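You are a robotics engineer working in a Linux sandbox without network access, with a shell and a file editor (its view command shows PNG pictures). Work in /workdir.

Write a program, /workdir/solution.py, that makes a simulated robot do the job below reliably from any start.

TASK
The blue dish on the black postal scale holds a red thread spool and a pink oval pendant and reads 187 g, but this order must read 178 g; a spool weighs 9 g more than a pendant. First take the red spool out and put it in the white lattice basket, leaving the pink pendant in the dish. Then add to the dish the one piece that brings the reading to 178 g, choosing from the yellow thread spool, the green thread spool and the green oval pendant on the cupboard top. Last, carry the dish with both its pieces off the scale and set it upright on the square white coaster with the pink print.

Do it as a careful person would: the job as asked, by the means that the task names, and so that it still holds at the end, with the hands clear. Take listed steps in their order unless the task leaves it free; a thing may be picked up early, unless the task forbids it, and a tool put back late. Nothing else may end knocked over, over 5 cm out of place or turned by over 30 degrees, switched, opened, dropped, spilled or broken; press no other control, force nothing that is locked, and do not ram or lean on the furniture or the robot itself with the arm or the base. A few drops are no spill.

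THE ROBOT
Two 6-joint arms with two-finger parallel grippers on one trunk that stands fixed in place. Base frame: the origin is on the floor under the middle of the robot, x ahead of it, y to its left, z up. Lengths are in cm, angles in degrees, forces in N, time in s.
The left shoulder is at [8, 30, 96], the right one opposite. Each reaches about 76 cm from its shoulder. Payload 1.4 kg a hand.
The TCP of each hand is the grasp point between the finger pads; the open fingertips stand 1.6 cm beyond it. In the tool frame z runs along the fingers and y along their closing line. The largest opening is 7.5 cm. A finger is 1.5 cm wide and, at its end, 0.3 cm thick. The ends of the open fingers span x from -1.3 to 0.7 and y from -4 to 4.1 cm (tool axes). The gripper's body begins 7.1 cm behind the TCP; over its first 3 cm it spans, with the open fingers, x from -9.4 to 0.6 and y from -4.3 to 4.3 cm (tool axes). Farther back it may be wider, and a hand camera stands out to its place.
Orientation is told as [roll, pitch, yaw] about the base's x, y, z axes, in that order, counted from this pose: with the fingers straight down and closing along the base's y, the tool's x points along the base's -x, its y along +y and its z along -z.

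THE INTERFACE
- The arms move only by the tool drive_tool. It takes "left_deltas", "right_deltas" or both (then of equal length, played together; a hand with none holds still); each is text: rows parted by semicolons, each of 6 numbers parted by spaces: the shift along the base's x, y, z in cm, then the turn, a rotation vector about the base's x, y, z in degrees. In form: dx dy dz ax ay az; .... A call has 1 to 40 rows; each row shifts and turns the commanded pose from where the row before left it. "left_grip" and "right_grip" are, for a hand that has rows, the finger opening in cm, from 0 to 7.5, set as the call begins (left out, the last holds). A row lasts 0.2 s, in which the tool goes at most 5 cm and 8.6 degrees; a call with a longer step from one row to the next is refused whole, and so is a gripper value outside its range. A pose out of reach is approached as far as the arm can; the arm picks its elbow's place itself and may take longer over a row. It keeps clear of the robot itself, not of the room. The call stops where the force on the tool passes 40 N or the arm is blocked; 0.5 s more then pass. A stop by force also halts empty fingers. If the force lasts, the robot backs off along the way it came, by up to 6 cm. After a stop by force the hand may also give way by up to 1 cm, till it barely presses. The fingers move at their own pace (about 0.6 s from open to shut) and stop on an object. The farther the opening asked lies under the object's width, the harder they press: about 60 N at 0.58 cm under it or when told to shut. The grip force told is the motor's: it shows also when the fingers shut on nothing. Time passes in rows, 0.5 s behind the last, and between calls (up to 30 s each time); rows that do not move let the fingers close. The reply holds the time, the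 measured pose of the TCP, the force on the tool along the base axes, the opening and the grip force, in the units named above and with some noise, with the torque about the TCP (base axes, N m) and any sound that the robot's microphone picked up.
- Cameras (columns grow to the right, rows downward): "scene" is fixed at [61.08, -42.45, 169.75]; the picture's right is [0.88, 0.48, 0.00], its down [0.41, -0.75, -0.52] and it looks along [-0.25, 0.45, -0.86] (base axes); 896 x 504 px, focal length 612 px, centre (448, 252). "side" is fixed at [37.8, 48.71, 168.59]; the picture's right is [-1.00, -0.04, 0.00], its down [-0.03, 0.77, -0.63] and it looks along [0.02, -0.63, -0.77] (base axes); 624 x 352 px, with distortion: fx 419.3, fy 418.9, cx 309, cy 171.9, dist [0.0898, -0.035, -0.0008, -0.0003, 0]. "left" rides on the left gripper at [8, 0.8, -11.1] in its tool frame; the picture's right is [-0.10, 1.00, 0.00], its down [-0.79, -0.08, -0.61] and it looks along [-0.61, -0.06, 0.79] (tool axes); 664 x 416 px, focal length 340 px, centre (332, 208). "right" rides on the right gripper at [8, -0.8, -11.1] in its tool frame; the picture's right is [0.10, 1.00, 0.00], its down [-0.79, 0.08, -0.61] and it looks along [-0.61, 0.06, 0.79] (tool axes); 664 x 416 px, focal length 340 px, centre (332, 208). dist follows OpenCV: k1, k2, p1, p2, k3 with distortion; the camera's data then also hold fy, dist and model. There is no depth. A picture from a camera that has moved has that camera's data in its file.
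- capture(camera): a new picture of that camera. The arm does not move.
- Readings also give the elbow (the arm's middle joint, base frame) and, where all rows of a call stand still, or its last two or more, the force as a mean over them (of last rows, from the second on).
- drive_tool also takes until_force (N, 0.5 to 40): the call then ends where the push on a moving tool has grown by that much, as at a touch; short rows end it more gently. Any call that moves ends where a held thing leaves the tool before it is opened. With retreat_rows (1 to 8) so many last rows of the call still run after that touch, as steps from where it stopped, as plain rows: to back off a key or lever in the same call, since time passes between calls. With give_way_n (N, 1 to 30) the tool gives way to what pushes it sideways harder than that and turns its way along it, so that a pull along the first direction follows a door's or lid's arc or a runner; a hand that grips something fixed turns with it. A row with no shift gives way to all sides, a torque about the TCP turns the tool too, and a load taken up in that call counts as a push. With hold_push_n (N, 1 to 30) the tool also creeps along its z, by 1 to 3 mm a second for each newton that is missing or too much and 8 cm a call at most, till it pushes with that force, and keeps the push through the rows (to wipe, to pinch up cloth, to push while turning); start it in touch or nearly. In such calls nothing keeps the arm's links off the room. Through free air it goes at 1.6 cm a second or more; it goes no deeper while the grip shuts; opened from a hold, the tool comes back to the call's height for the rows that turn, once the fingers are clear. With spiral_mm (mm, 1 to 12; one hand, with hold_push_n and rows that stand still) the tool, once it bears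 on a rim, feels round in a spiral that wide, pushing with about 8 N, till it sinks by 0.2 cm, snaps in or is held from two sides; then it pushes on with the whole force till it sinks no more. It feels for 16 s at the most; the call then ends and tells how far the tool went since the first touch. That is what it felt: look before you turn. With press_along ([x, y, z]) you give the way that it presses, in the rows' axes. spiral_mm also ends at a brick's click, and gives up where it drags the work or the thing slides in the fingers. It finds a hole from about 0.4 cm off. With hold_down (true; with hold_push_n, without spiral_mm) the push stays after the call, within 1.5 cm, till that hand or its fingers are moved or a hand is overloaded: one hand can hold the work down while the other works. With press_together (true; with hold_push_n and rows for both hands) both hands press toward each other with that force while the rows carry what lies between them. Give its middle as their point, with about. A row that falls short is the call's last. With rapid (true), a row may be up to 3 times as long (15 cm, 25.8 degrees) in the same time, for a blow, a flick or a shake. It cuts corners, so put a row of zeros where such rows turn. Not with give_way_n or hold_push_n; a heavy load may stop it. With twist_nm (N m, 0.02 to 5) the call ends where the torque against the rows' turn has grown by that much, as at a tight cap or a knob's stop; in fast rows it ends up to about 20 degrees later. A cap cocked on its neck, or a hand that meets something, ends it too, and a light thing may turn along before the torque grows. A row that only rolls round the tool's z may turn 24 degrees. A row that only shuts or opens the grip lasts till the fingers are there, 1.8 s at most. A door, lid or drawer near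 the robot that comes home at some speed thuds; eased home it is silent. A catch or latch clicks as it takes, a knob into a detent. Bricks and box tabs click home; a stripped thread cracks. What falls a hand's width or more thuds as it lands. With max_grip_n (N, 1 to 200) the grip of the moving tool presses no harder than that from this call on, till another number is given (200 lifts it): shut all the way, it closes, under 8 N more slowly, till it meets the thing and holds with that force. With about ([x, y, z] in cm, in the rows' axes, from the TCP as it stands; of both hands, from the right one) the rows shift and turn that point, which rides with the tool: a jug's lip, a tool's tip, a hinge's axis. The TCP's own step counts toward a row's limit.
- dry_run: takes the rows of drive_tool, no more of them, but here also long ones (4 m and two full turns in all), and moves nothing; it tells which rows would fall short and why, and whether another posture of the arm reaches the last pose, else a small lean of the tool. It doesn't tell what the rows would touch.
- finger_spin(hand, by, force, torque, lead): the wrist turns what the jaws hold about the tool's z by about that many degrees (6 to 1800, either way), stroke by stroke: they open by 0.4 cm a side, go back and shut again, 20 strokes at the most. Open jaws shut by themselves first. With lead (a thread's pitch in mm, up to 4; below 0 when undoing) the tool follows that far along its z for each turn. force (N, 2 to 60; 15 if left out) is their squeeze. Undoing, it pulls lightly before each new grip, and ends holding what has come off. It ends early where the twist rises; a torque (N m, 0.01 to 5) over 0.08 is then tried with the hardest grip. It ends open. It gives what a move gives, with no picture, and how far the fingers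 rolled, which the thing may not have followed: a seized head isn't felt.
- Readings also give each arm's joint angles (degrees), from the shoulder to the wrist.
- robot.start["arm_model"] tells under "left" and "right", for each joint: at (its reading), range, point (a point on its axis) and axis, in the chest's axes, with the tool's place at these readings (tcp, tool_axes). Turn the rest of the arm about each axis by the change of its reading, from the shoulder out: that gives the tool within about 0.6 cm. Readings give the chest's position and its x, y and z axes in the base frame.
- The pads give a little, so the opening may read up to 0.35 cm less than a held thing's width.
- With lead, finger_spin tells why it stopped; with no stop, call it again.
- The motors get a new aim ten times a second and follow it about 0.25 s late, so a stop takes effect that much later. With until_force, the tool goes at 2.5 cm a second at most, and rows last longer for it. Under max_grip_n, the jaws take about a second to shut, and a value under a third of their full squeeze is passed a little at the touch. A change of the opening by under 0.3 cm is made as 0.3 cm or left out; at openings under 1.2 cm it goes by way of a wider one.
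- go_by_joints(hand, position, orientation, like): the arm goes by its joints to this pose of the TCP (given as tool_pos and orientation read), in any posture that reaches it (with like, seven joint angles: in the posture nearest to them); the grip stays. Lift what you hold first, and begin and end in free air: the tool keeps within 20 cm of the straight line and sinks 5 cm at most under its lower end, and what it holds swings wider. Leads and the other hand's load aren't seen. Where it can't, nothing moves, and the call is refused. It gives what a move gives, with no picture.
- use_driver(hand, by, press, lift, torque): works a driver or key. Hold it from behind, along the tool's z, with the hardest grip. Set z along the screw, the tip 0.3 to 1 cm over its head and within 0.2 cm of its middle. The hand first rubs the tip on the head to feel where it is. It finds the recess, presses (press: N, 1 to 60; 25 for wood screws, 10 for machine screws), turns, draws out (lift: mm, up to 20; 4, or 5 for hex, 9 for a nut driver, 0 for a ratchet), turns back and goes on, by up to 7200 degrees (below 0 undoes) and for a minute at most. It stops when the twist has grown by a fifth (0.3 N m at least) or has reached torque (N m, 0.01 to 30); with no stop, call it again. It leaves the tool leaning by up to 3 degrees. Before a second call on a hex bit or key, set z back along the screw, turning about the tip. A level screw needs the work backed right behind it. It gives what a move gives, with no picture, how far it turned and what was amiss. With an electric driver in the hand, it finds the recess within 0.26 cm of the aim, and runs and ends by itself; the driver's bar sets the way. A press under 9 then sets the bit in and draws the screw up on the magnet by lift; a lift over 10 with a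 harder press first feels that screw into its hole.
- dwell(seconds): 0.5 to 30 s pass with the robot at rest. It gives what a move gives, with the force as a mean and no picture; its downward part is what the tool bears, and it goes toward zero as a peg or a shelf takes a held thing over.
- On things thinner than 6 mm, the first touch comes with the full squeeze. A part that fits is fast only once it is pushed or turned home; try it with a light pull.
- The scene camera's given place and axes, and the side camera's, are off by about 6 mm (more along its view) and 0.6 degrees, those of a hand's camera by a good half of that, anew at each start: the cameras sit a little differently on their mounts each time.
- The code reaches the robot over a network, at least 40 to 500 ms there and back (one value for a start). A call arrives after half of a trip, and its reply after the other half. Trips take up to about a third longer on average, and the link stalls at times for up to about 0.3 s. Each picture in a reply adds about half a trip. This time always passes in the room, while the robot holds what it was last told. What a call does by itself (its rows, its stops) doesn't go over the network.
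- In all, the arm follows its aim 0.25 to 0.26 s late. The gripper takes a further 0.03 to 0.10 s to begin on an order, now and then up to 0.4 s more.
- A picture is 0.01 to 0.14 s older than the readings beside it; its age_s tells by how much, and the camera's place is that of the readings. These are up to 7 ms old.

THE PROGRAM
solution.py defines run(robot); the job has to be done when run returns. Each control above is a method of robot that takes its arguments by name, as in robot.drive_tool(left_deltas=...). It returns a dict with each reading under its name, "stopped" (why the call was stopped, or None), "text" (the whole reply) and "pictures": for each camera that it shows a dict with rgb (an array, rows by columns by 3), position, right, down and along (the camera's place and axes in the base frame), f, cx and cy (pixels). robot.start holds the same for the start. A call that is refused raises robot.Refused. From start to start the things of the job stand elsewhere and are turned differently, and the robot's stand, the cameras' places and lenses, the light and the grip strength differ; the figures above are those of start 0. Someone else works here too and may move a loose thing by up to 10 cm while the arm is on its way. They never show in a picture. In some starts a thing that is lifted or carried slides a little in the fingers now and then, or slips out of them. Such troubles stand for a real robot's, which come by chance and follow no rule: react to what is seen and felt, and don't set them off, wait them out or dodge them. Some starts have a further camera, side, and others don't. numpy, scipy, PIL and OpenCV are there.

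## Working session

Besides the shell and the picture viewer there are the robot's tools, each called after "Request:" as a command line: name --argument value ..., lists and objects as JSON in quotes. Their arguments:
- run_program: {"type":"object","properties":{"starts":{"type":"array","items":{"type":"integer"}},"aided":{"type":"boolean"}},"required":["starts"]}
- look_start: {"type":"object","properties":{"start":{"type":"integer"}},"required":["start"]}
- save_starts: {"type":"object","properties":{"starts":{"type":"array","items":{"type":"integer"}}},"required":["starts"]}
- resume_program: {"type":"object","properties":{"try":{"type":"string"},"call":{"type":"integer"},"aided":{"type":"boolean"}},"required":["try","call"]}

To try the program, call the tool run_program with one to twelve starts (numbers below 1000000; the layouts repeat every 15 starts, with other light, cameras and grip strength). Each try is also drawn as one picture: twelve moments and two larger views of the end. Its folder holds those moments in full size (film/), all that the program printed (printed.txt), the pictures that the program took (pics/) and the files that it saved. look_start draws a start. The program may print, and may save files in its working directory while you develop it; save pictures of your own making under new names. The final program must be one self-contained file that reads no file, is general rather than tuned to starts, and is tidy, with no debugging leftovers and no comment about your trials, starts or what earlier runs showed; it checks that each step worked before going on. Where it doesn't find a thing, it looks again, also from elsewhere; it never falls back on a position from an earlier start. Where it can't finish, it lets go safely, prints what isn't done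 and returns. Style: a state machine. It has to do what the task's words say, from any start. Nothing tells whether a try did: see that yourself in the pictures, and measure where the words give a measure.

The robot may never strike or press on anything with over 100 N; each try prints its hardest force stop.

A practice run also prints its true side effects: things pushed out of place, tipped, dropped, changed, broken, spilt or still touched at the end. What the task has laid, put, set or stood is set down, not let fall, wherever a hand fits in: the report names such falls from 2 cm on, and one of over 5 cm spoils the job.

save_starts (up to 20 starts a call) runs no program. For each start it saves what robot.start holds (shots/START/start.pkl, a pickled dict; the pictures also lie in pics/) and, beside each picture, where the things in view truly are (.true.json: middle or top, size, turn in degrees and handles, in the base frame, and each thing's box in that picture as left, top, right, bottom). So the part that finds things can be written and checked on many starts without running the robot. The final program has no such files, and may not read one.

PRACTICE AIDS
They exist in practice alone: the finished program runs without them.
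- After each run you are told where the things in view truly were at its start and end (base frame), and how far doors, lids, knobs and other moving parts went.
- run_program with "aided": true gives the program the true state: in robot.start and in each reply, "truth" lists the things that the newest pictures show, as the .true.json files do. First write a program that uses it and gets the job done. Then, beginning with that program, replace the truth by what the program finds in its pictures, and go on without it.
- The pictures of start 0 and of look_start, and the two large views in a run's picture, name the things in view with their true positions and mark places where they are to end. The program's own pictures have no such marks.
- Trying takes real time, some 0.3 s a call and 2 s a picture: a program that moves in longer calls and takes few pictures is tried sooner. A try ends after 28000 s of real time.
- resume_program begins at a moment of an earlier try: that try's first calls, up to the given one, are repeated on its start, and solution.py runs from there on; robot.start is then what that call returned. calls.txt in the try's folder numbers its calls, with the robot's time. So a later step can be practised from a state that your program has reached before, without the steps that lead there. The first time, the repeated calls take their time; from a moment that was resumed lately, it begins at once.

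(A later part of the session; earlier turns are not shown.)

View /workdir/pics/m0.png

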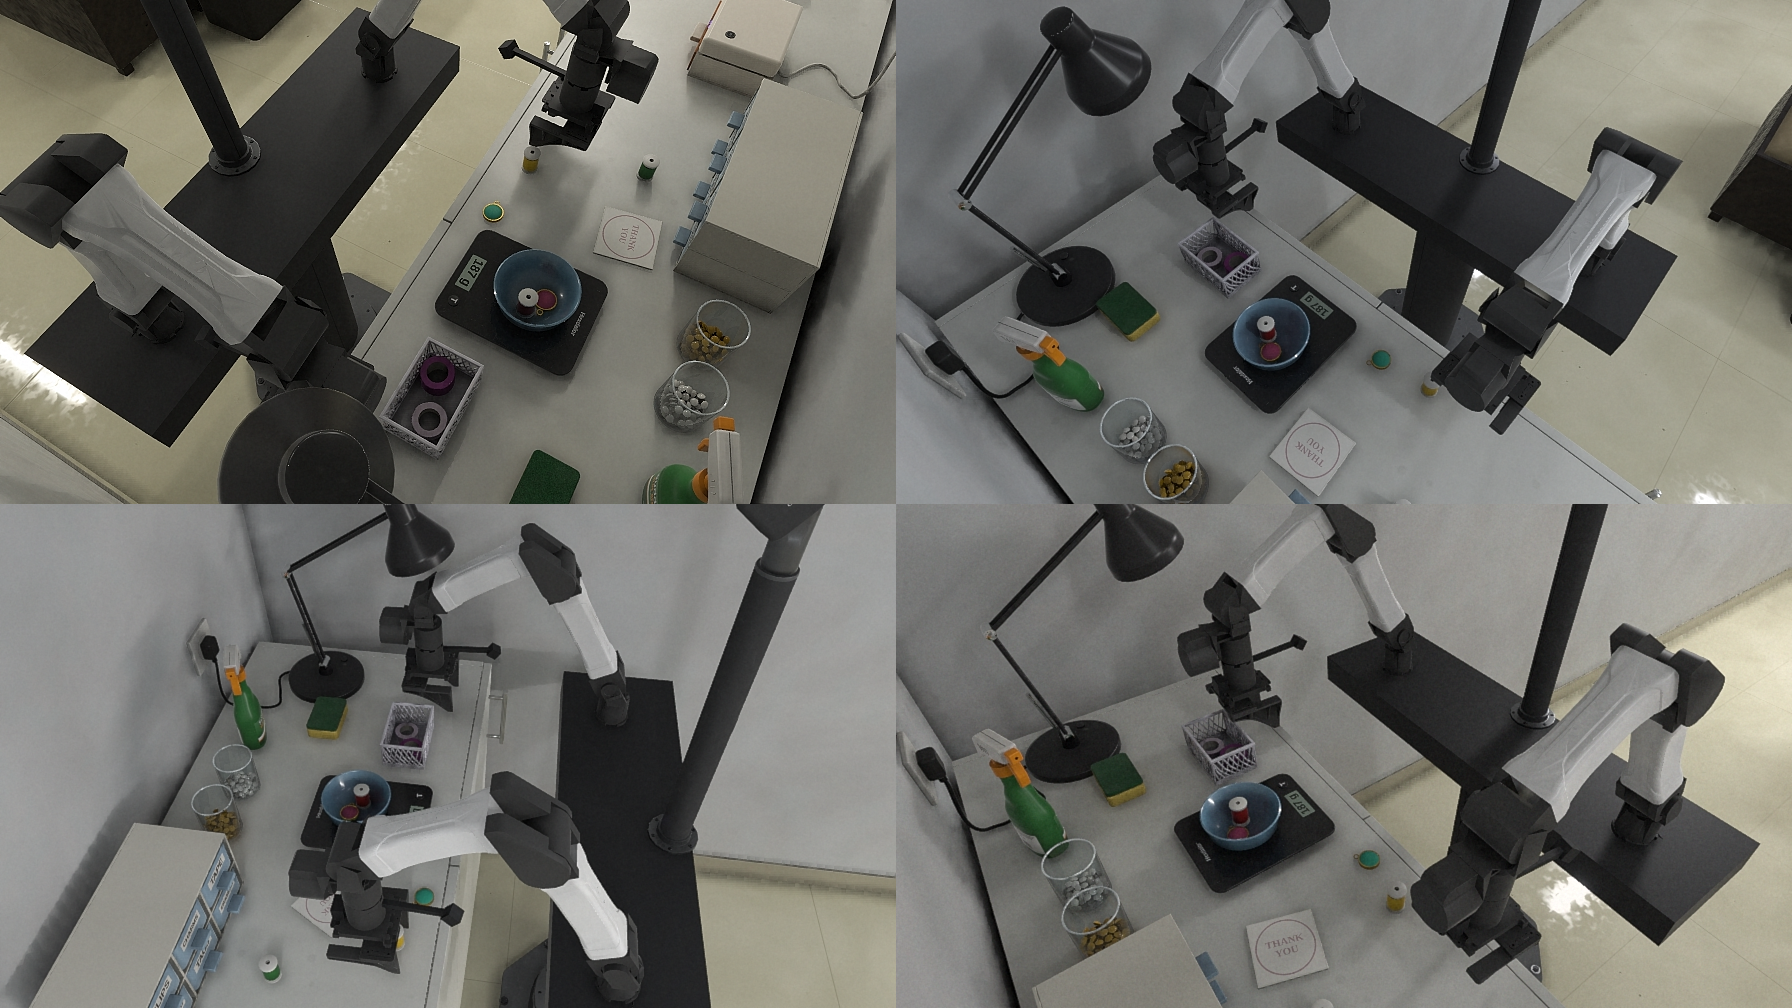

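View /workdir/pics/m1.png

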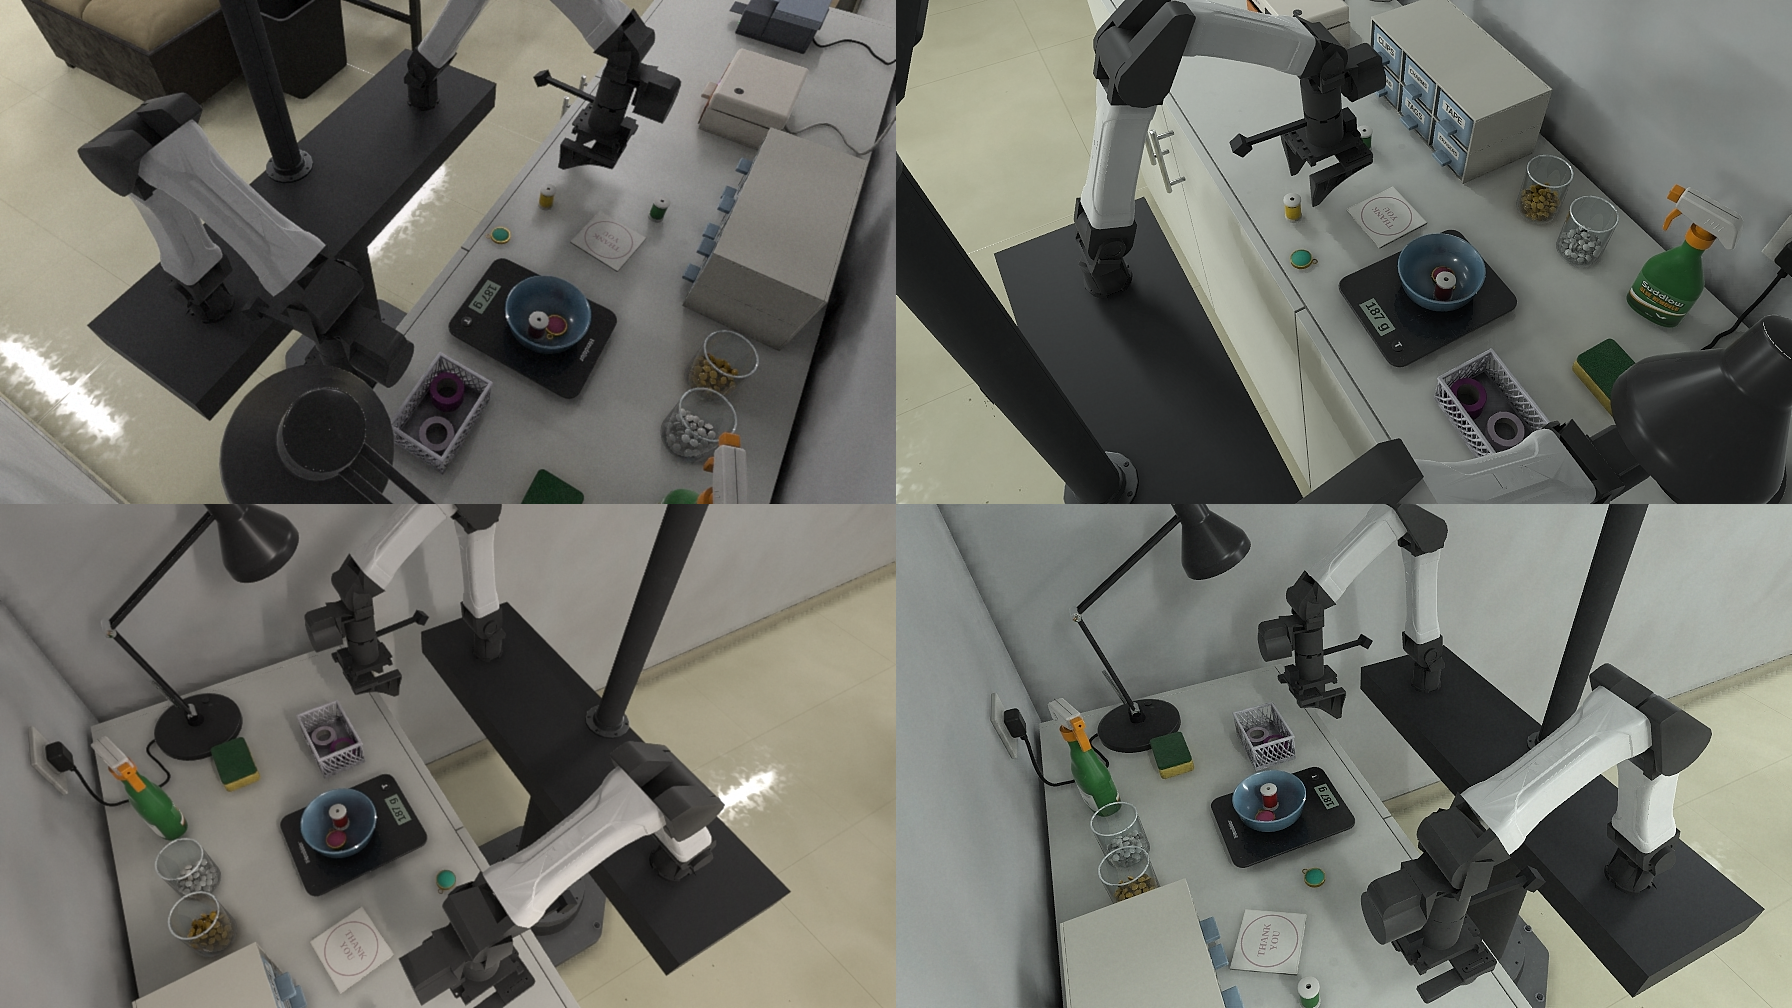

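View /workdir/pics/m2.png

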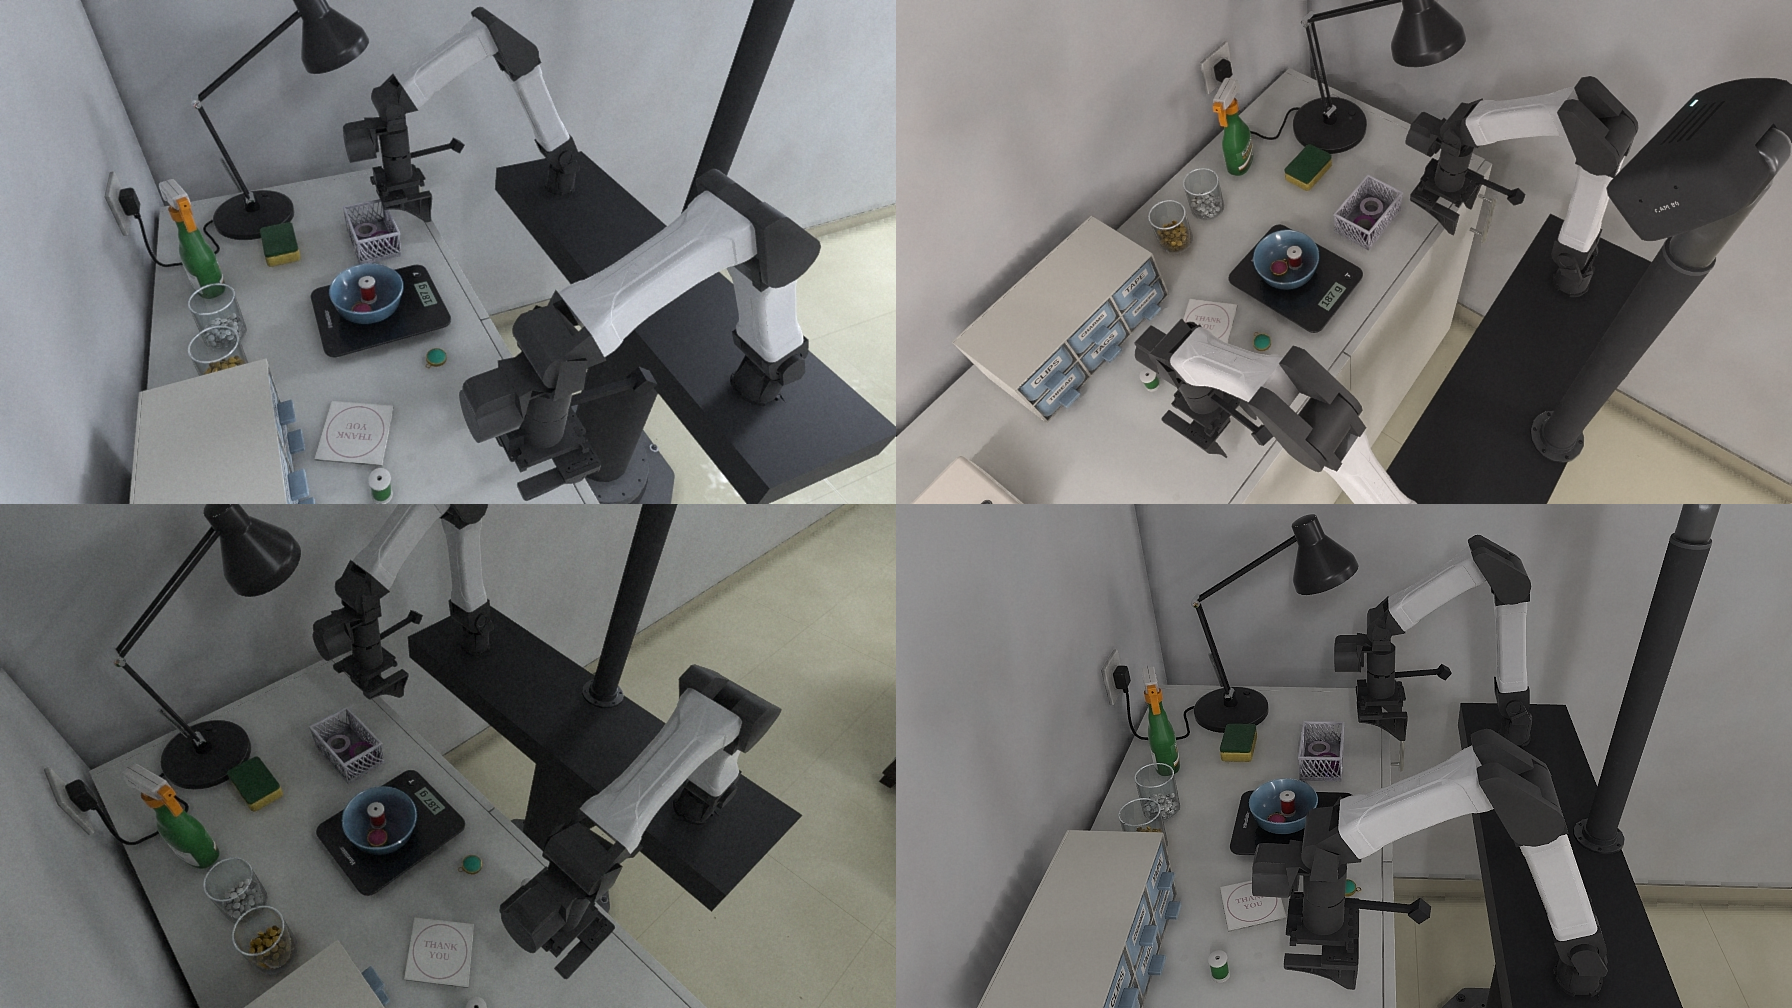

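View /workdir/pics/m3.png

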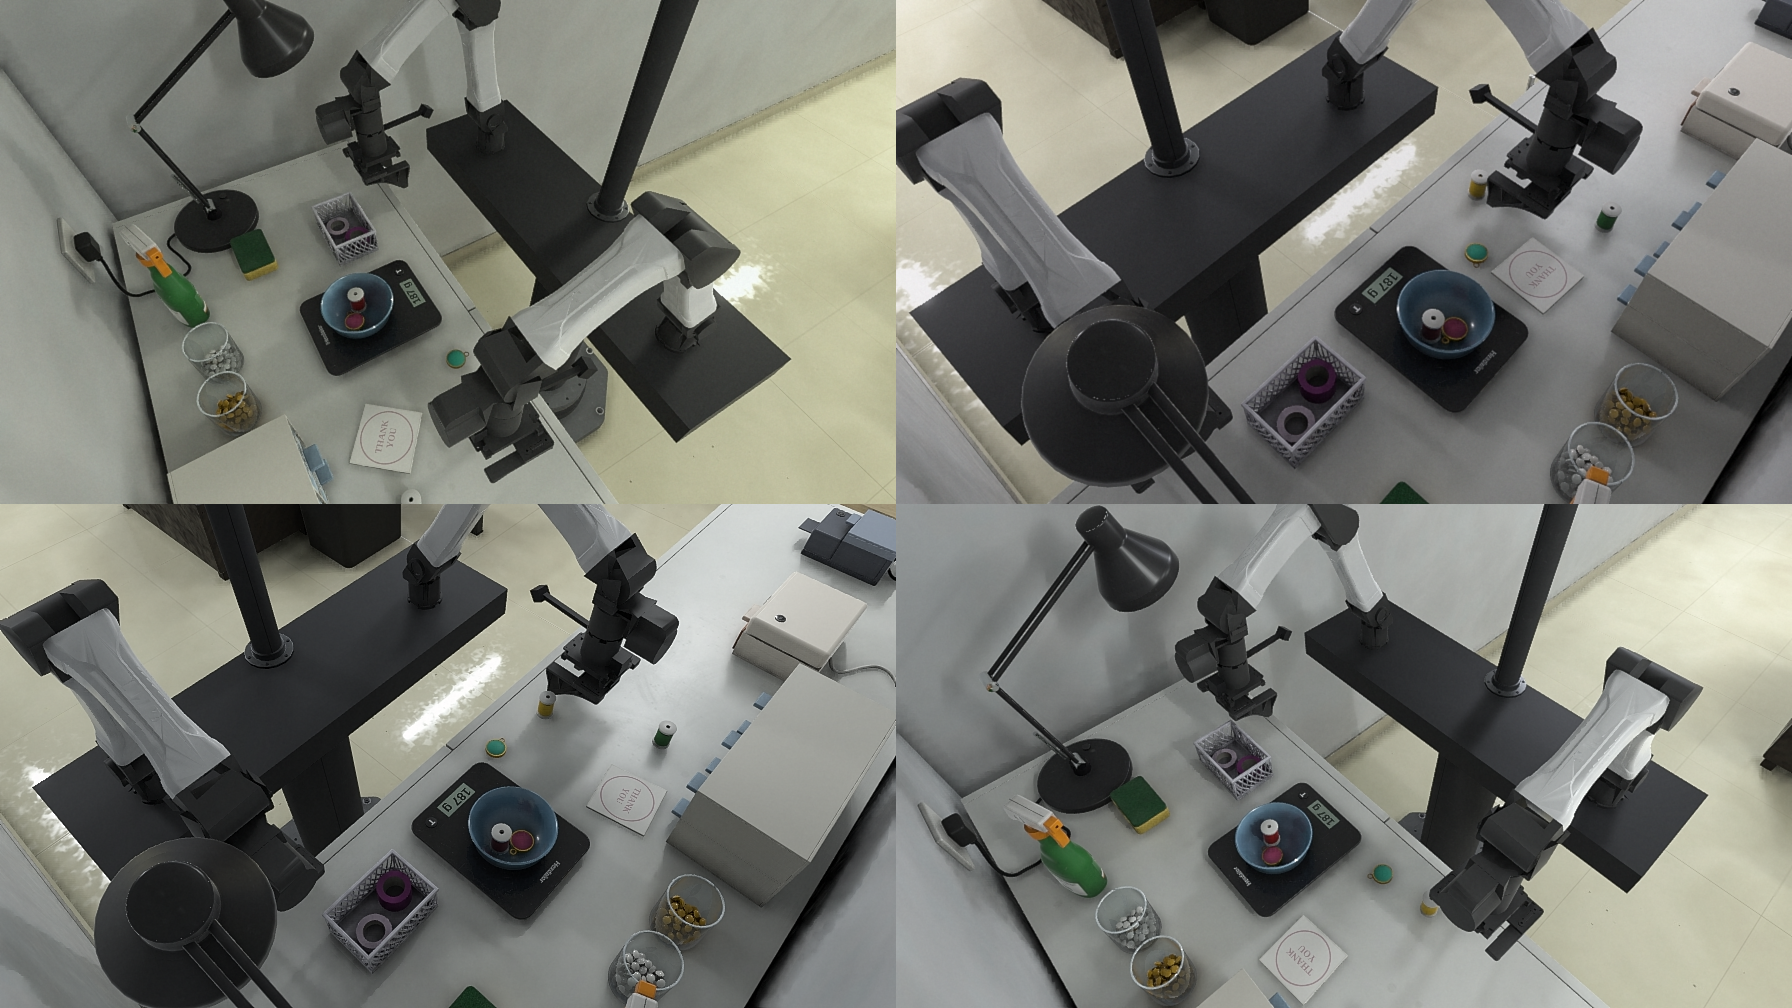

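```bash
cd /workdir; python3 -c "
from PIL import Image
import pickle
W=Image.new('RGB',(1600,1000))
for i,(s,box) in enumerate([(14,(320,220,640,470)),(5,(380,180,700,430))]):
    im=Image.open(f'shots/{s}/pics/000_scene.png').crop(box).resize((800,625),Image.LANCZOS)
    W.paste(im,(i*800,0))
for i,(s,box) in enumerate([(2,(280,0,680,190)),(3,(180,0,580,190))]):
    im=Image.open(f'shots/{s}/pics/000_scene.png').crop(box).resize((800,375),Image.LANCZOS)
    W.paste(im,(i*800,625))
W.save('pics/z.png')
for s in [2,17,5,14,3]:
    d=pickle.load(open(f'shots/{s}/start.pkl','rb')); print(d['right_force'],d['right_joint angles'],d['right_orientation'])
"
```

```text
[-0.5, 0.5, 0.2] [-0.3, 27.2, 0.0, 94.6, 57.7, 89.6, -0.3] [0.4, -0.5, 0.0]
[0.2, -0.6, 0.0] [0.2, 27.3, 0.0, 94.5, 57.6, 89.5, -0.2] [0.5, -0.6, 0.5]
[0.0, -0.7, 0.0] [-0.2, 7.9, 0.0, 118.4, 53.7, 89.5, -0.3] [0.5, 0.0, 0.1]
[0.4, -0.1, 0.0] [-0.3, 8.0, 0.0, 118.4, 54.1, 90.2, -0.4] [-0.2, 0.5, 0.1]
[-0.2, 0.2, 0.1] [0.3, 26.8, 0.0, 93.2, 59.8, 90.4, -0.3] [-0.4, -0.1, 0.6]
```

View /workdir/pics/z.png

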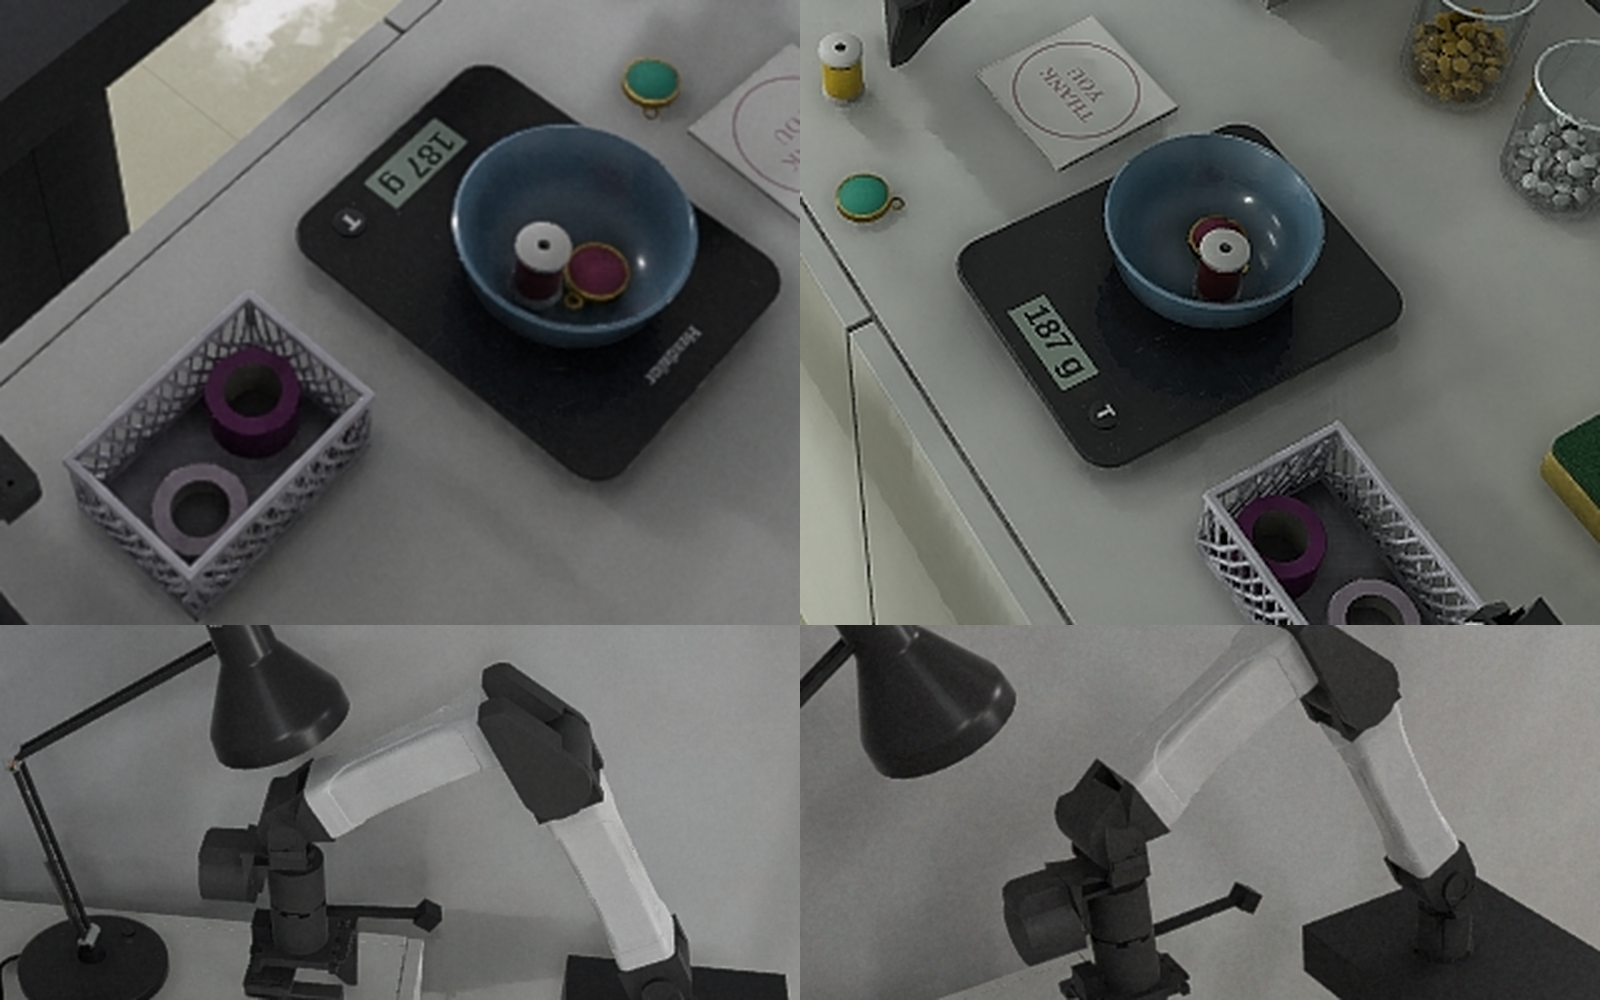

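```bash
mkdir -p /workdir/dev; cd /workdir; cat > dev/kin.py <<'E'
import numpy as np, pickle
from scipy.spatial.transform import Rotation as Rot
from scipy.optimize import least_squares
R0=np.diag([-1.,1,-1])
class Arm:
    def __init__(s,start,side):
        m=start['arm_model'][side]
        s.at=np.array(m['at']);s.rng=np.array(m['range']);s.pt=np.array(m['point'])+start['chest position'];s.ax=np.array(m['axis'])
        s.tcp=np.array(m['tcp'])+start['chest position'];s.R=np.array(m['tool_axes']).T
        s.idx=[i for i in range(7) if np.linalg.norm(s.ax[i])>0.5]
    def fk(s,q,pts=False):
        R=np.eye(3);t=np.zeros(3);P=[]
        for i,a in zip(s.idx,q):
            P.append(R@s.pt[i]+t)
            r=Rot.from_rotvec(s.ax[i]/np.linalg.norm(s.ax[i])*np.radians(a-s.at[i])).as_matrix()
            t=R@(s.pt[i]-r@s.pt[i])+t; R=R@r
        if pts: return np.array(P)
        return R@s.tcp+t,R@s.R
    def ik(s,p,R,q0=None):
        lo,hi=s.rng[s.idx].T
        q0=s.at[s.idx] if q0 is None else q0
        def f(q):
            a,b=s.fk(q); return np.r_[a-p,20*Rot.from_matrix(b@R.T).as_rotvec()]
        r=least_squares(f,np.clip(q0,lo+.01,hi-.01),bounds=(lo,hi))
        return r.x,np.linalg.norm(r.fun)
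def pose(az,tilt,spin=0):
    return Rot.from_euler('z',az,degrees=True).as_matrix()@Rot.from_euler('y',-tilt,degrees=True).as_matrix()@Rot.from_euler('z',spin,degrees=True).as_matrix()@R0
if __name__=='__main__':
    st=pickle.load(open('shots/0/start.pkl','rb'))
    A=Arm(st,'left')
    for spin in (0,90):
      for z in (86,90,100,110):
        row=[]
        for tilt in (-10,0,10,20,30,40,50):
            best=None
            for r in np.arange(70,30,-0.5):
                q,e=A.ik(np.array([6+r,30,z]),pose(0,tilt,spin))
                if e<0.05 and q[2]>15: best=r;break
            row.append(best)
        print(spin,z,row)
    for r,t in [(30,0),(40,0),(46,0),(50,15),(55,28),(60,38)]:
        q,e=A.ik(np.array([6+r,30,89]),pose(0,t)); print(r,t,q.round(),round(e,2),A.fk(q,True)[2:4].round(1).tolist())
E
python3 dev/kin.py
```

```text
0 86 [np.float64(42.0), np.float64(47.0), np.float64(51.0), np.float64(55.5), np.float64(60.0), np.float64(64.0), np.float64(68.0)]
0 90 [np.float64(39.5), np.float64(45.0), np.float64(50.0), np.float64(54.0), np.float64(58.5), np.float64(63.0), np.float64(67.5)]
0 100 [None, np.float64(35.5), np.float64(43.5), np.float64(49.0), np.float64(54.0), np.float64(59.0), np.float64(63.5)]
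0 110 [None, None, None, np.float64(36.5), np.float64(46.0), np.float64(51.5), np.float64(57.0)]
90 86 [np.float64(45.5), np.float64(51.0), np.float64(55.5), np.float64(60.0), np.float64(64.0), np.float64(68.0), np.float64(70.0)]
90 90 [np.float64(43.0), np.float64(49.5), np.float64(54.0), np.float64(58.5), np.float64(63.0), np.float64(67.0), np.float64(70.0)]
90 100 [None, np.float64(39.5), np.float64(48.5), np.float64(54.0), np.float64(59.0), np.float64(63.5), np.float64(68.0)]
90 110 [None, None, None, np.float64(43.5), np.float64(51.5), np.float64(57.0), np.float64(62.5)]
30 0 [  0.  19. 103.  58.  90.   0.] 0.0 [[16.5, 30.0, 121.0], [40.4, 30.0, 113.0]]
40 0 [ 0. 41. 69. 70. 90.  0.] 0.0 [[25.3, 30.0, 115.9], [50.4, 30.0, 113.0]]
46 0 [ 0. 63. 28. 88. 90.  0.] 0.07 [[31.6, 30.0, 107.8], [56.3, 30.0, 113.0]]
50 15 [ 0. 52. 49. 64. 90.  0.] 0.0 [[28.8, 30.0, 112.2], [54.0, 30.0, 113.4]]
55 28 [ 0. 51. 54. 47. 90.  0.] 0.0 [[28.4, 30.0, 112.8], [53.6, 30.0, 112.3]]
60 38 [ 0. 54. 51. 37. 90.  0.] 0.0 [[29.5, 30.0, 111.4], [54.7, 30.0, 110.6]]
```

```bash
cd /workdir; cat > dev/explib.py <<'E'
import pickle, numpy as np
from scipy.spatial.transform import Rotation as Rot
R0=np.diag([-1.,1,-1])
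def rot(a,d): return Rot.from_euler(a,d,degrees=True).as_matrix()
def pose(az,tilt,spin=0): return rot('z',az)@rot('y',-tilt)@rot('z',spin)@R0
BASE={'left':np.array([6.,30]),'right':np.array([6.,-30])}
class H:
    def __init__(s,robot,side):
        s.r=robot;s.side=side;s.read(robot.start);s.cp=s.p.copy();s.cR=s.R.copy();s.log=[]
    def read(s,d):
        s.d=d;s.p=np.array(d[s.side+'_tool_pos']);s.R=Rot.from_euler('xyz',d[s.side+'_orientation'],degrees=True).as_matrix()@R0
    def go(s,p,R=None,step=2.5,grip=None,hold=0,**kw):
        R=s.cR if R is None else R
        dp=np.array(p)-s.cp; rv=Rot.from_matrix(R@s.cR.T).as_rotvec(degrees=True)
        n=int(max(1,np.ceil(np.linalg.norm(dp)/step),np.ceil(np.linalg.norm(rv)/6)))
        rows=[' '.join('%.4f'%v for v in np.r_[dp,rv]/n)]*n+['0 0 0 0 0 0']*hold
        if grip is not None: kw[s.side+'_grip']=grip
        d=s.r.drive_tool(**{s.side+'_deltas':';'.join(rows)},**kw)
        s.cp=np.array(p,float);s.cR=R;s.read(d)
        print(s.side,'t',d['clock'],'cmd',s.cp.round(2),'err',(s.p-s.cp).round(2),Rot.from_matrix(s.R@R.T).as_rotvec(degrees=True).round(1),'F',d[s.side+'_force'],'w',d[s.side+'_grip_width'],d[s.side+'_grasp_force'],d['stopped'],list(d.get('pictures',{})))
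        return d
    def polar(s,az,r,z,tilt,spin=0,**kw):
        return s.go(np.r_[BASE[s.side]+r*np.array([np.cos(np.radians(az)),np.sin(np.radians(az))]),z],pose(az,tilt,spin),**kw)
    def aim(s,xy):
        v=np.array(xy[:2])-BASE[s.side];return np.degrees(np.arctan2(v[1],v[0])),np.linalg.norm(v)
N=[0]
def snap(robot,cam,tag=''):
    d=robot.capture(camera=cam)
    pickle.dump(d,open('cap%03d_%s%s.pkl'%(N[0],cam,tag),'wb'));N[0]+=1
    return d
def thing(d,name,near=None):
    c=[t for t in d['truth'] if t['name']==name] if isinstance(d['truth'],list) else [t for t in d['truth']['things'] if t['name']==name]
    if near is not None: c.sort(key=lambda t:np.linalg.norm(np.array(t['centre'])[:2]-near[:2]))
    return c[0]
E
cat dev/explib.py > solution.py; cat >> solution.py <<'E'
def run(robot):
    st=robot.start
    print(type(st['truth']), str(st['truth'])[:300])
    L,R=H(robot,'left'),H(robot,'right')
    dish=np.array(thing(st,'blue bead dish')['centre']);bas=np.array(thing(st,'white basket')['centre'])
    pen=np.array(thing(st,'green resin pendant')['centre']);co=np.array(thing(st,'pink inked coaster')['centre'])
    d=R.go(R.cp);print(d['text']);R.go(R.cp);R.go(R.cp)
    R.go([26,-30,90])
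    az,r=R.aim(bas)
    R.polar(az+10,24,96,5)
    R.polar(az,r-12,100,0);d=snap(robot,'right');print(d['text'])
    R.polar(az,r-6,100,10);snap(robot,'right')
    R.polar(az,r-4,97,25);snap(robot,'right')
    az,r=R.aim(dish)
    R.polar(az,r-10,104,20);snap(robot,'right')
    R.polar(az,r-6,98,28);snap(robot,'right')
    R.polar(az,r-3,96,28);snap(robot,'right');snap(robot,'scene')
    R.polar(az,r-14,104,20)
    R.polar(az-10,24,98,5)
    L.go(L.cp+[0,0,10])
    az,r=L.aim(pen)
    L.polar(az,r-3,98,0);snap(robot,'left')
    L.polar(az,r,92,0);snap(robot,'left')
    L.polar(az,r-4,93,30);snap(robot,'left')
    az,r=L.aim(co)
    L.polar(az,r-12,100,20);snap(robot,'left')
    az,r=L.aim(dish)
    L.polar(az,r-10,104,20);snap(robot,'left')
    L.polar(az,r-6,100,20,90);snap(robot,'left')
    L.polar(az,r-7,96,20,90);snap(robot,'left');snap(robot,'scene')
    L.polar(az,r-6,100,20,90)
    L.polar(az,r-6,100,20,0)
    L.polar(az,r-6,100,20,-90);snap(robot,'left')
    L.polar(az,r-7,96,20,-90);snap(robot,'left');snap(robot,'scene')
E
```

```text
(no output)
```

Request:
run_program --starts '[0]' --aided true

```text
start 0: the program ran to its end; ended at 42 s after 43 calls; force stops 0; side effects: none; picture: runs/002_start0/film.png
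truly, at the start (base frame, cm): thread spool middle [52.2, -2.8, 89.3], turned -94.0 degrees; white basket middle [47.0, -21.0, 88.0], turned -90.0 degrees; green resin pendant middle [39.7, 12.0, 85.4], turned 100.0 degrees; blue bead dish middle [52.6, -1.0, 89.3], turned -90.0 degrees; pink inked coaster middle [60.9, 17.8, 85.2], turned -80.0 degrees; thread spool middle [41.0, 23.0, 87.1], turned -90.0 degrees; pink paper tape middle [47.8, -23.5, 86.0], turned -141.0 degrees; thread spool middle [59.0, 31.0, 87.1], turned -90.0 degrees; purple paper tape middle [45.8, -17.7, 86.8], turned -141.0 degrees; postal scale tare button middle [42.2, -6.5, 86.9], slid to -0.0 (shut 0.0, open 0.2); postal scale middle [50.8, -1.0, 85.9], turned -90.0 degrees; pink resin pendant middle [54.1, -0.7, 87.6], turned -87.0 degrees; sponge middle [65.0, -25.0, 86.6]; desk lamp middle [58.9, -39.0, 107.8], turned -90.0 degrees; tags drawer middle [76.2, 31.0, 87.4], slid to 0.0 (shut 0.0, open 11.0); charms drawer middle [76.2, 31.0, 94.3], slid to 0.0 (shut 0.0, open 11.0)
truly, at the end (base frame, cm): thread spool middle [52.2, -2.8, 89.3], turned -94.0 degrees; white basket middle [47.0, -21.0, 88.0], turned -90.0 degrees; green resin pendant middle [39.7, 12.0, 85.4], turned 100.0 degrees; blue bead dish middle [52.6, -1.0, 89.3], turned -90.0 degrees; pink inked coaster middle [60.9, 17.8, 85.2], turned -80.0 degrees; postal scale middle [50.8, -1.0, 85.9], turned -90.0 degrees; pink resin pendant middle [54.1, -0.7, 87.6], turned -87.0 degrees; postal scale tare button middle [42.2, -6.5, 86.9], slid to -0.0 (shut 0.0, open 0.2); purple paper tape middle [45.8, -17.7, 86.8], turned -141.0 degrees; thread spool middle [41.0, 23.0, 87.1], turned -90.0 degrees; pink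 paper tape middle [47.8, -23.5, 86.0], turned -141.0 degrees; gold bead pot middle [76.8, 5.0, 89.4], turned -90.0 degrees; thread spool middle [59.0, 31.0, 87.1], turned -90.0 degrees; white bead pot middle [76.8, -5.0, 89.4], turned -90.0 degrees; tape drawer middle [76.2, 20.7, 94.3], slid to 0.0 (shut 0.0, open 11.0); erasers drawer middle [76.2, 20.7, 87.4], slid to 0.0 (shut 0.0, open 11.0)
truly, parts that move: postal scale tare button slides from 0 (shut) to 2 (open) mm: -0 at the start, -0 to -0 on the way, -0 at the end; tags drawer slides from 0 (shut) to 110 (open) mm: 0 at the start, 0 to 0 on the way, 0 at the end; charms drawer slides from 0 (shut) to 110 (open) mm: 0 at the start, 0 to 0 on the way, 0 at the end; erasers drawer slides from 0 (shut) to 110 (open) mm: 0 at the start, 0 to 0 on the way, 0 at the end; tape drawer slides from 0 (shut) to 110 (open) mm: 0 at the start, 0 to 0 on the way, 0 at the end; desk lamp switch slides from 0 (shut) to 2 (open) mm: -0 at the start, -0 to -0 on the way, -0 at the end; glue remover spray trigger turns from 0 (shut) to 20 (open) degrees: -0 at the start, -0 to -0 on the way, -0 at the end; resin lamp start key slides from 0 (shut) to 2 (open) mm: -0 at the start, -0 to -0 on the way, -0 at the end
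, 1.2, -1.4] w 7.49 0.1 None []
right t 4.8 cmd [ 28.19 -20.86  96.  ] err [-0.12 -0.14  0.  ] [ 0.3  0.1 -0.5] F [0.5, -0.8, 0.6] w 7.49 0.0 None []
right t 6.2 cmd [ 35.28 -23.57 100.  ] err [-0.25 -0.03  0.18] [ 0.  -0.2  0.4] F [-6.9, -1.5, -3.5] w 7.49 0.1 None []
taken
right t 7.4 cmd [ 41.14 -22.29 100.  ] err [-0.2  -0.01  0.23] [-0.1  0.4  0.2] F [-6.9, -1.7, -3.4] w 7.49 0.0 None []
right t 8.7 cmd [ 43.09 -21.86  97.  ] err [ 0.04  0.03 -0.16] [-0.   0.6 -0. ] F [6.0, 1.7, 2.2] w 7.49 0.0 None []
right t 10.9 cmd [ 44.11  -6.28 104.  ] err [ 0.08 -0.06  0.37] [ 0.4 -0.5 -0.5] F [-8.3, -5.6, -5.6] w 7.49 0.0 None []
right t 12.2 cmd [47.51 -4.17 98.  ] err [ 0.1  -0.22 -0.38] [-0.5  0.7 -0.3] F [6.3, 4.9, 4.2] w 7.49 0.0 None []
right t 13.2 cmd [50.05 -2.59 96.  ] err [ 0.02 -0.1   0.34] [ 0.1 -0.4 -0.2] F [-8.3, -5.9, -1.9] w 7.49 0.1 None []
right t 15.2 cmd [ 40.71  -8.4  104.  ] err [ 0.23 -0.11 -0.21] [ 0.1 -0.3 -0. ] F [2.5, 1.7, 1.1] w 7.49 0.0 None []
right t 17.3 cmd [ 28.27 -21.05  98.  ] err [ 0.05  0.3  -0.08] [ 0.  -0.1  0.2] F [4.6, 2.9, 1.5] w 7.49 0.1 None []
left t 18.7 cmd [39.9  30.07 98.63] err [-0.12  0.07 -0.6 ] [0.  0.8 0. ] F [-2.5, 0.5, -3.6] w 7.49 0.1 None []
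left t 20.6 cmd [37.05 13.41 98.  ] err [-0.25 -0.06  0.22] [-0.2 -0.1  0.2] F [-8.8, 4.7, -3.5] w 7.49 0.0 None []
left t 21.9 cmd [39.7 12.  92. ] err [-0.08 -0.08  0.55] [-0.3 -0.4  0.2] F [-3.5, 1.4, 0.6] w 7.49 0.0 None []
left t 23.5 cmd [36.17 13.88 93.  ] err [ 0.06 -0.05 -0.12] [0.3 0.3 0.2] F [5.1, -3.0, 2.2] w 7.49 0.0 None []
left t 25.6 cmd [ 49.19  20.4  100.  ] err [-0.21 -0.12  0.14] [ 0.1 -0.5 -0.6] F [-10.1, 2.3, -4.6] w 7.49 0.2 None []
left t 27.6 cmd [ 44.27   4.54 104.  ] err [ 1.21 -0.66  0.5 ] [-2.2 -3.2  0.3] F [-8.3, 6.1, -6.5] w 7.49 0.1 None []
left t 31.4 cmd [ 47.6    2.32 100.  ] err [-0.09 -0.12 -0.62] [ 0.5  0.7 -0.4] F [9.6, -5.9, 4.0] w 7.49 0.0 None []
left t 32.5 cmd [46.77  2.88 96.  ] err [-0.22 -0.17 -0.79] [ 0.6  0.7 -0.3] F [6.7, -3.8, 2.7] w 7.49 0.0 None []
left t 33.6 cmd [ 47.6    2.32 100.  ] err [-0.26  0.07 -0.12] [-0.1 -0.4 -0.3] F [-9.9, 4.5, -5.2] w 7.49 0.1 None []
left t 36.8 cmd [ 47.6    2.32 100.  ] err [ 2.2  -1.33 -0.34] [-9.  -0.8 17.2] F [0.9, -1.2, -2.7] w 7.49 0.2 None []
left t 40.5 cmd [ 47.6    2.32 100.  ] err [-0.14  0.1  -0.85] [-4.8  4.4 17.6] F [10.3, -8.1, 5.2] w 7.49 0.0 None []
left t 41.5 cmd [46.77  2.88 96.  ] err [-0.18  0.06 -0.6 ] [-4.9  4.3 17.5] F [9.0, -7.5, 2.3] w 7.49 0.1 None []
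```

```bash
cd /workdir; ls runs/002_start0 runs/002_start0/pics; head -30 runs/002_start0/printed.txt; cat > dev/mont.py <<'E'
import sys,pickle,glob
from PIL import Image,ImageDraw
def load(f):
    if f.endswith('.pkl'):
        d=pickle.load(open(f,'rb'));return Image.fromarray(list(d['pictures'].values())[0]['rgb'])
    return Image.open(f).convert('RGB')
out=sys.argv[1];cols=int(sys.argv[2]);fs=sys.argv[3:]
w,h=664,416
if cols>3: w,h=498,312
W=Image.new('RGB',(w*cols,h*((len(fs)+cols-1)//cols)))
for i,f in enumerate(fs):
    im=load(f);im.thumbnail((w,h),Image.LANCZOS);ImageDraw.Draw(im).text((3,3),f[-34:],fill=(255,255,0));W.paste(im,(i%cols*w,i//cols*h))
W.save(out)
E
python3 dev/mont.py pics/a.png 3 runs/002_start0/cap00[0-5]*.pkl;python3 dev/mont.py pics/b.png 3 runs/002_start0/cap00[7-9]*.pkl runs/002_start0/cap01[0-35-6]*.pkl
python3 -c "
import pickle,glob
for f in sorted(glob.glob('runs/002_start0/cap*.pkl')):
    d=pickle.load(open(f,'rb'));print(f[-18:],d['clock'],d.get('left_joint angles'),d.get('right_joint angles'))
print(d.keys())"
```

```text
runs/002_start0:
calls.txt
cap000_right.pkl
cap001_right.pkl
cap002_right.pkl
cap003_right.pkl
cap004_right.pkl
cap005_right.pkl
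cap006_scene.pkl
cap007_left.pkl
cap008_left.pkl
cap009_left.pkl
cap010_left.pkl
cap011_left.pkl
cap012_left.pkl
cap013_left.pkl
cap014_scene.pkl
cap015_left.pkl
cap016_left.pkl
cap017_scene.pkl
film
film.png
pics
printed.txt
solution.py

runs/002_start0/pics:
000_left.json
000_left.png
000_right.json
000_right.png
000_scene.json
000_scene.png
000_side.json
000_side.png
008_right.json
008_right.png
010_right.json
010_right.png
012_right.json
012_right.png
014_right.json
014_right.png
017_right.json
017_right.png
019_right.json
019_right.png
020_scene.json
020_scene.png
026_left.json
026_left.png
028_left.json
028_left.png
030_left.json
030_left.png
033_left.json
033_left.png
035_left.json
035_left.png
038_left.json
038_left.png
040_left.json
040_left.png
041_scene.json
041_scene.png
046_left.json
046_left.png
048_left.json
048_left.png
049_scene.json
049_scene.png
<class 'list'> [{'name': 'thread spool', 'centre': [52.2, -2.8, 89.3], 'size': [2.8, 2.8, 4.3], 'yaw': -94.0, 'tilt': 0, 'foot_top_z': [87.2, 91.5]}, {'name': 'white basket', 'centre': [47.0, -21.0, 88.0], 'size': [12.5, 8.5, 6.0], 'yaw': -90.0, 'tilt': 0, 'foot_top_z': [85.0, 91.0]}, {'name': 'green resin pendant
right t 0.8 cmd [ 30.65 -29.79  88.47] err [0.   0.02 0.  ] [0. 0. 0.] F [-0.9, 1.3, -0.5] w 7.49 0.1 None []
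clock: 0.8
left_tool_pos: [39.9, 30.05, 88.63]
left_orientation: [0.5, -0.5, -0.5]
left_force: [-0.1, -0.6, 0.1]
left_mean force: [-0.24, -0.47, -0.15]
left_moment: [0.03, 0.01, 0.02]
left_grip_width: 7.49
left_grasp_force: 0.0
left_joint angles: [0.2, 26.6, 0.0, 93.0, 59.9, 90.5, -0.3]
left_elbow: [19.79, 30.0, 119.58]
right_tool_pos: [30.65, -29.77, 88.47]
right_orientation: [0.3, -0.3, 0.6]
right_force: [-0.9, 1.3, -0.5]
right_mean force: [-0.34, -0.06, -0.23]
right_moment: [0.02, -0.01, -0.02]
right_grip_width: 7.49
right_grasp_force: 0.1
right_joint angles: [0.4, 7.9, 0.0, 118.3, 53.5, 89.7, -0.3]
right_elbow: [11.61, -29.98, 122.19]
right joints allow a turn about the tool's z of: [120.0, -120.0]
chest position: [-0.0, 0.01, 96.0]
chest axes: [[1.0, 0.0, 0.0], [0.0, 1.0, 0.0], [0.0, 0.0, 1.0]]
right t 1.6 cmd [ 30.65 -29.79  88.47] err [0.   0.02 0.  ] [0. 0. 0.] F [-0.7, 0.5, 0.2] w 7.49 0.2 None []
right t 2.3 cmd [ 30.65 -29.79  88.47] err [0.   0.02 0.  ] [0. 0. 0.] F [-0.2, -0.2, 0.9] w 7.49 0.0 None []
right t 3.3 cmd [ 26. -30.  90.] err [ 0.12  0.03 -0.05] [0. 0. 0.] F [4.6, 1.2, -1.4] w 7.49 0.1 None []
right t 4.8 cmd [ 28.19 -20.86  96.  ] err [-0.12 -0.14  0.  ] [ 0.3  0.1 -0.5] F [0.5, -0.8, 0.6] w 7.49 0.0 None []
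right t 6.2 cmd [ 35.28 -23.57 100.  ] err [-0.25 -0.03  0.18] [ 0.  -0.2  0.4] F [-6.9, -1.5, -3.5] w 7.49 0.1 None []
takenTraceback (most recent call last):
  File "<string>", line 4, in <module>
    d=pickle.load(open(f,'rb'));print(f[-18:],d['clock'],d.get('left_joint angles'),d.get('right_joint angles'))
                                              ~^^^^^^^^^
KeyError: 'clock'
```

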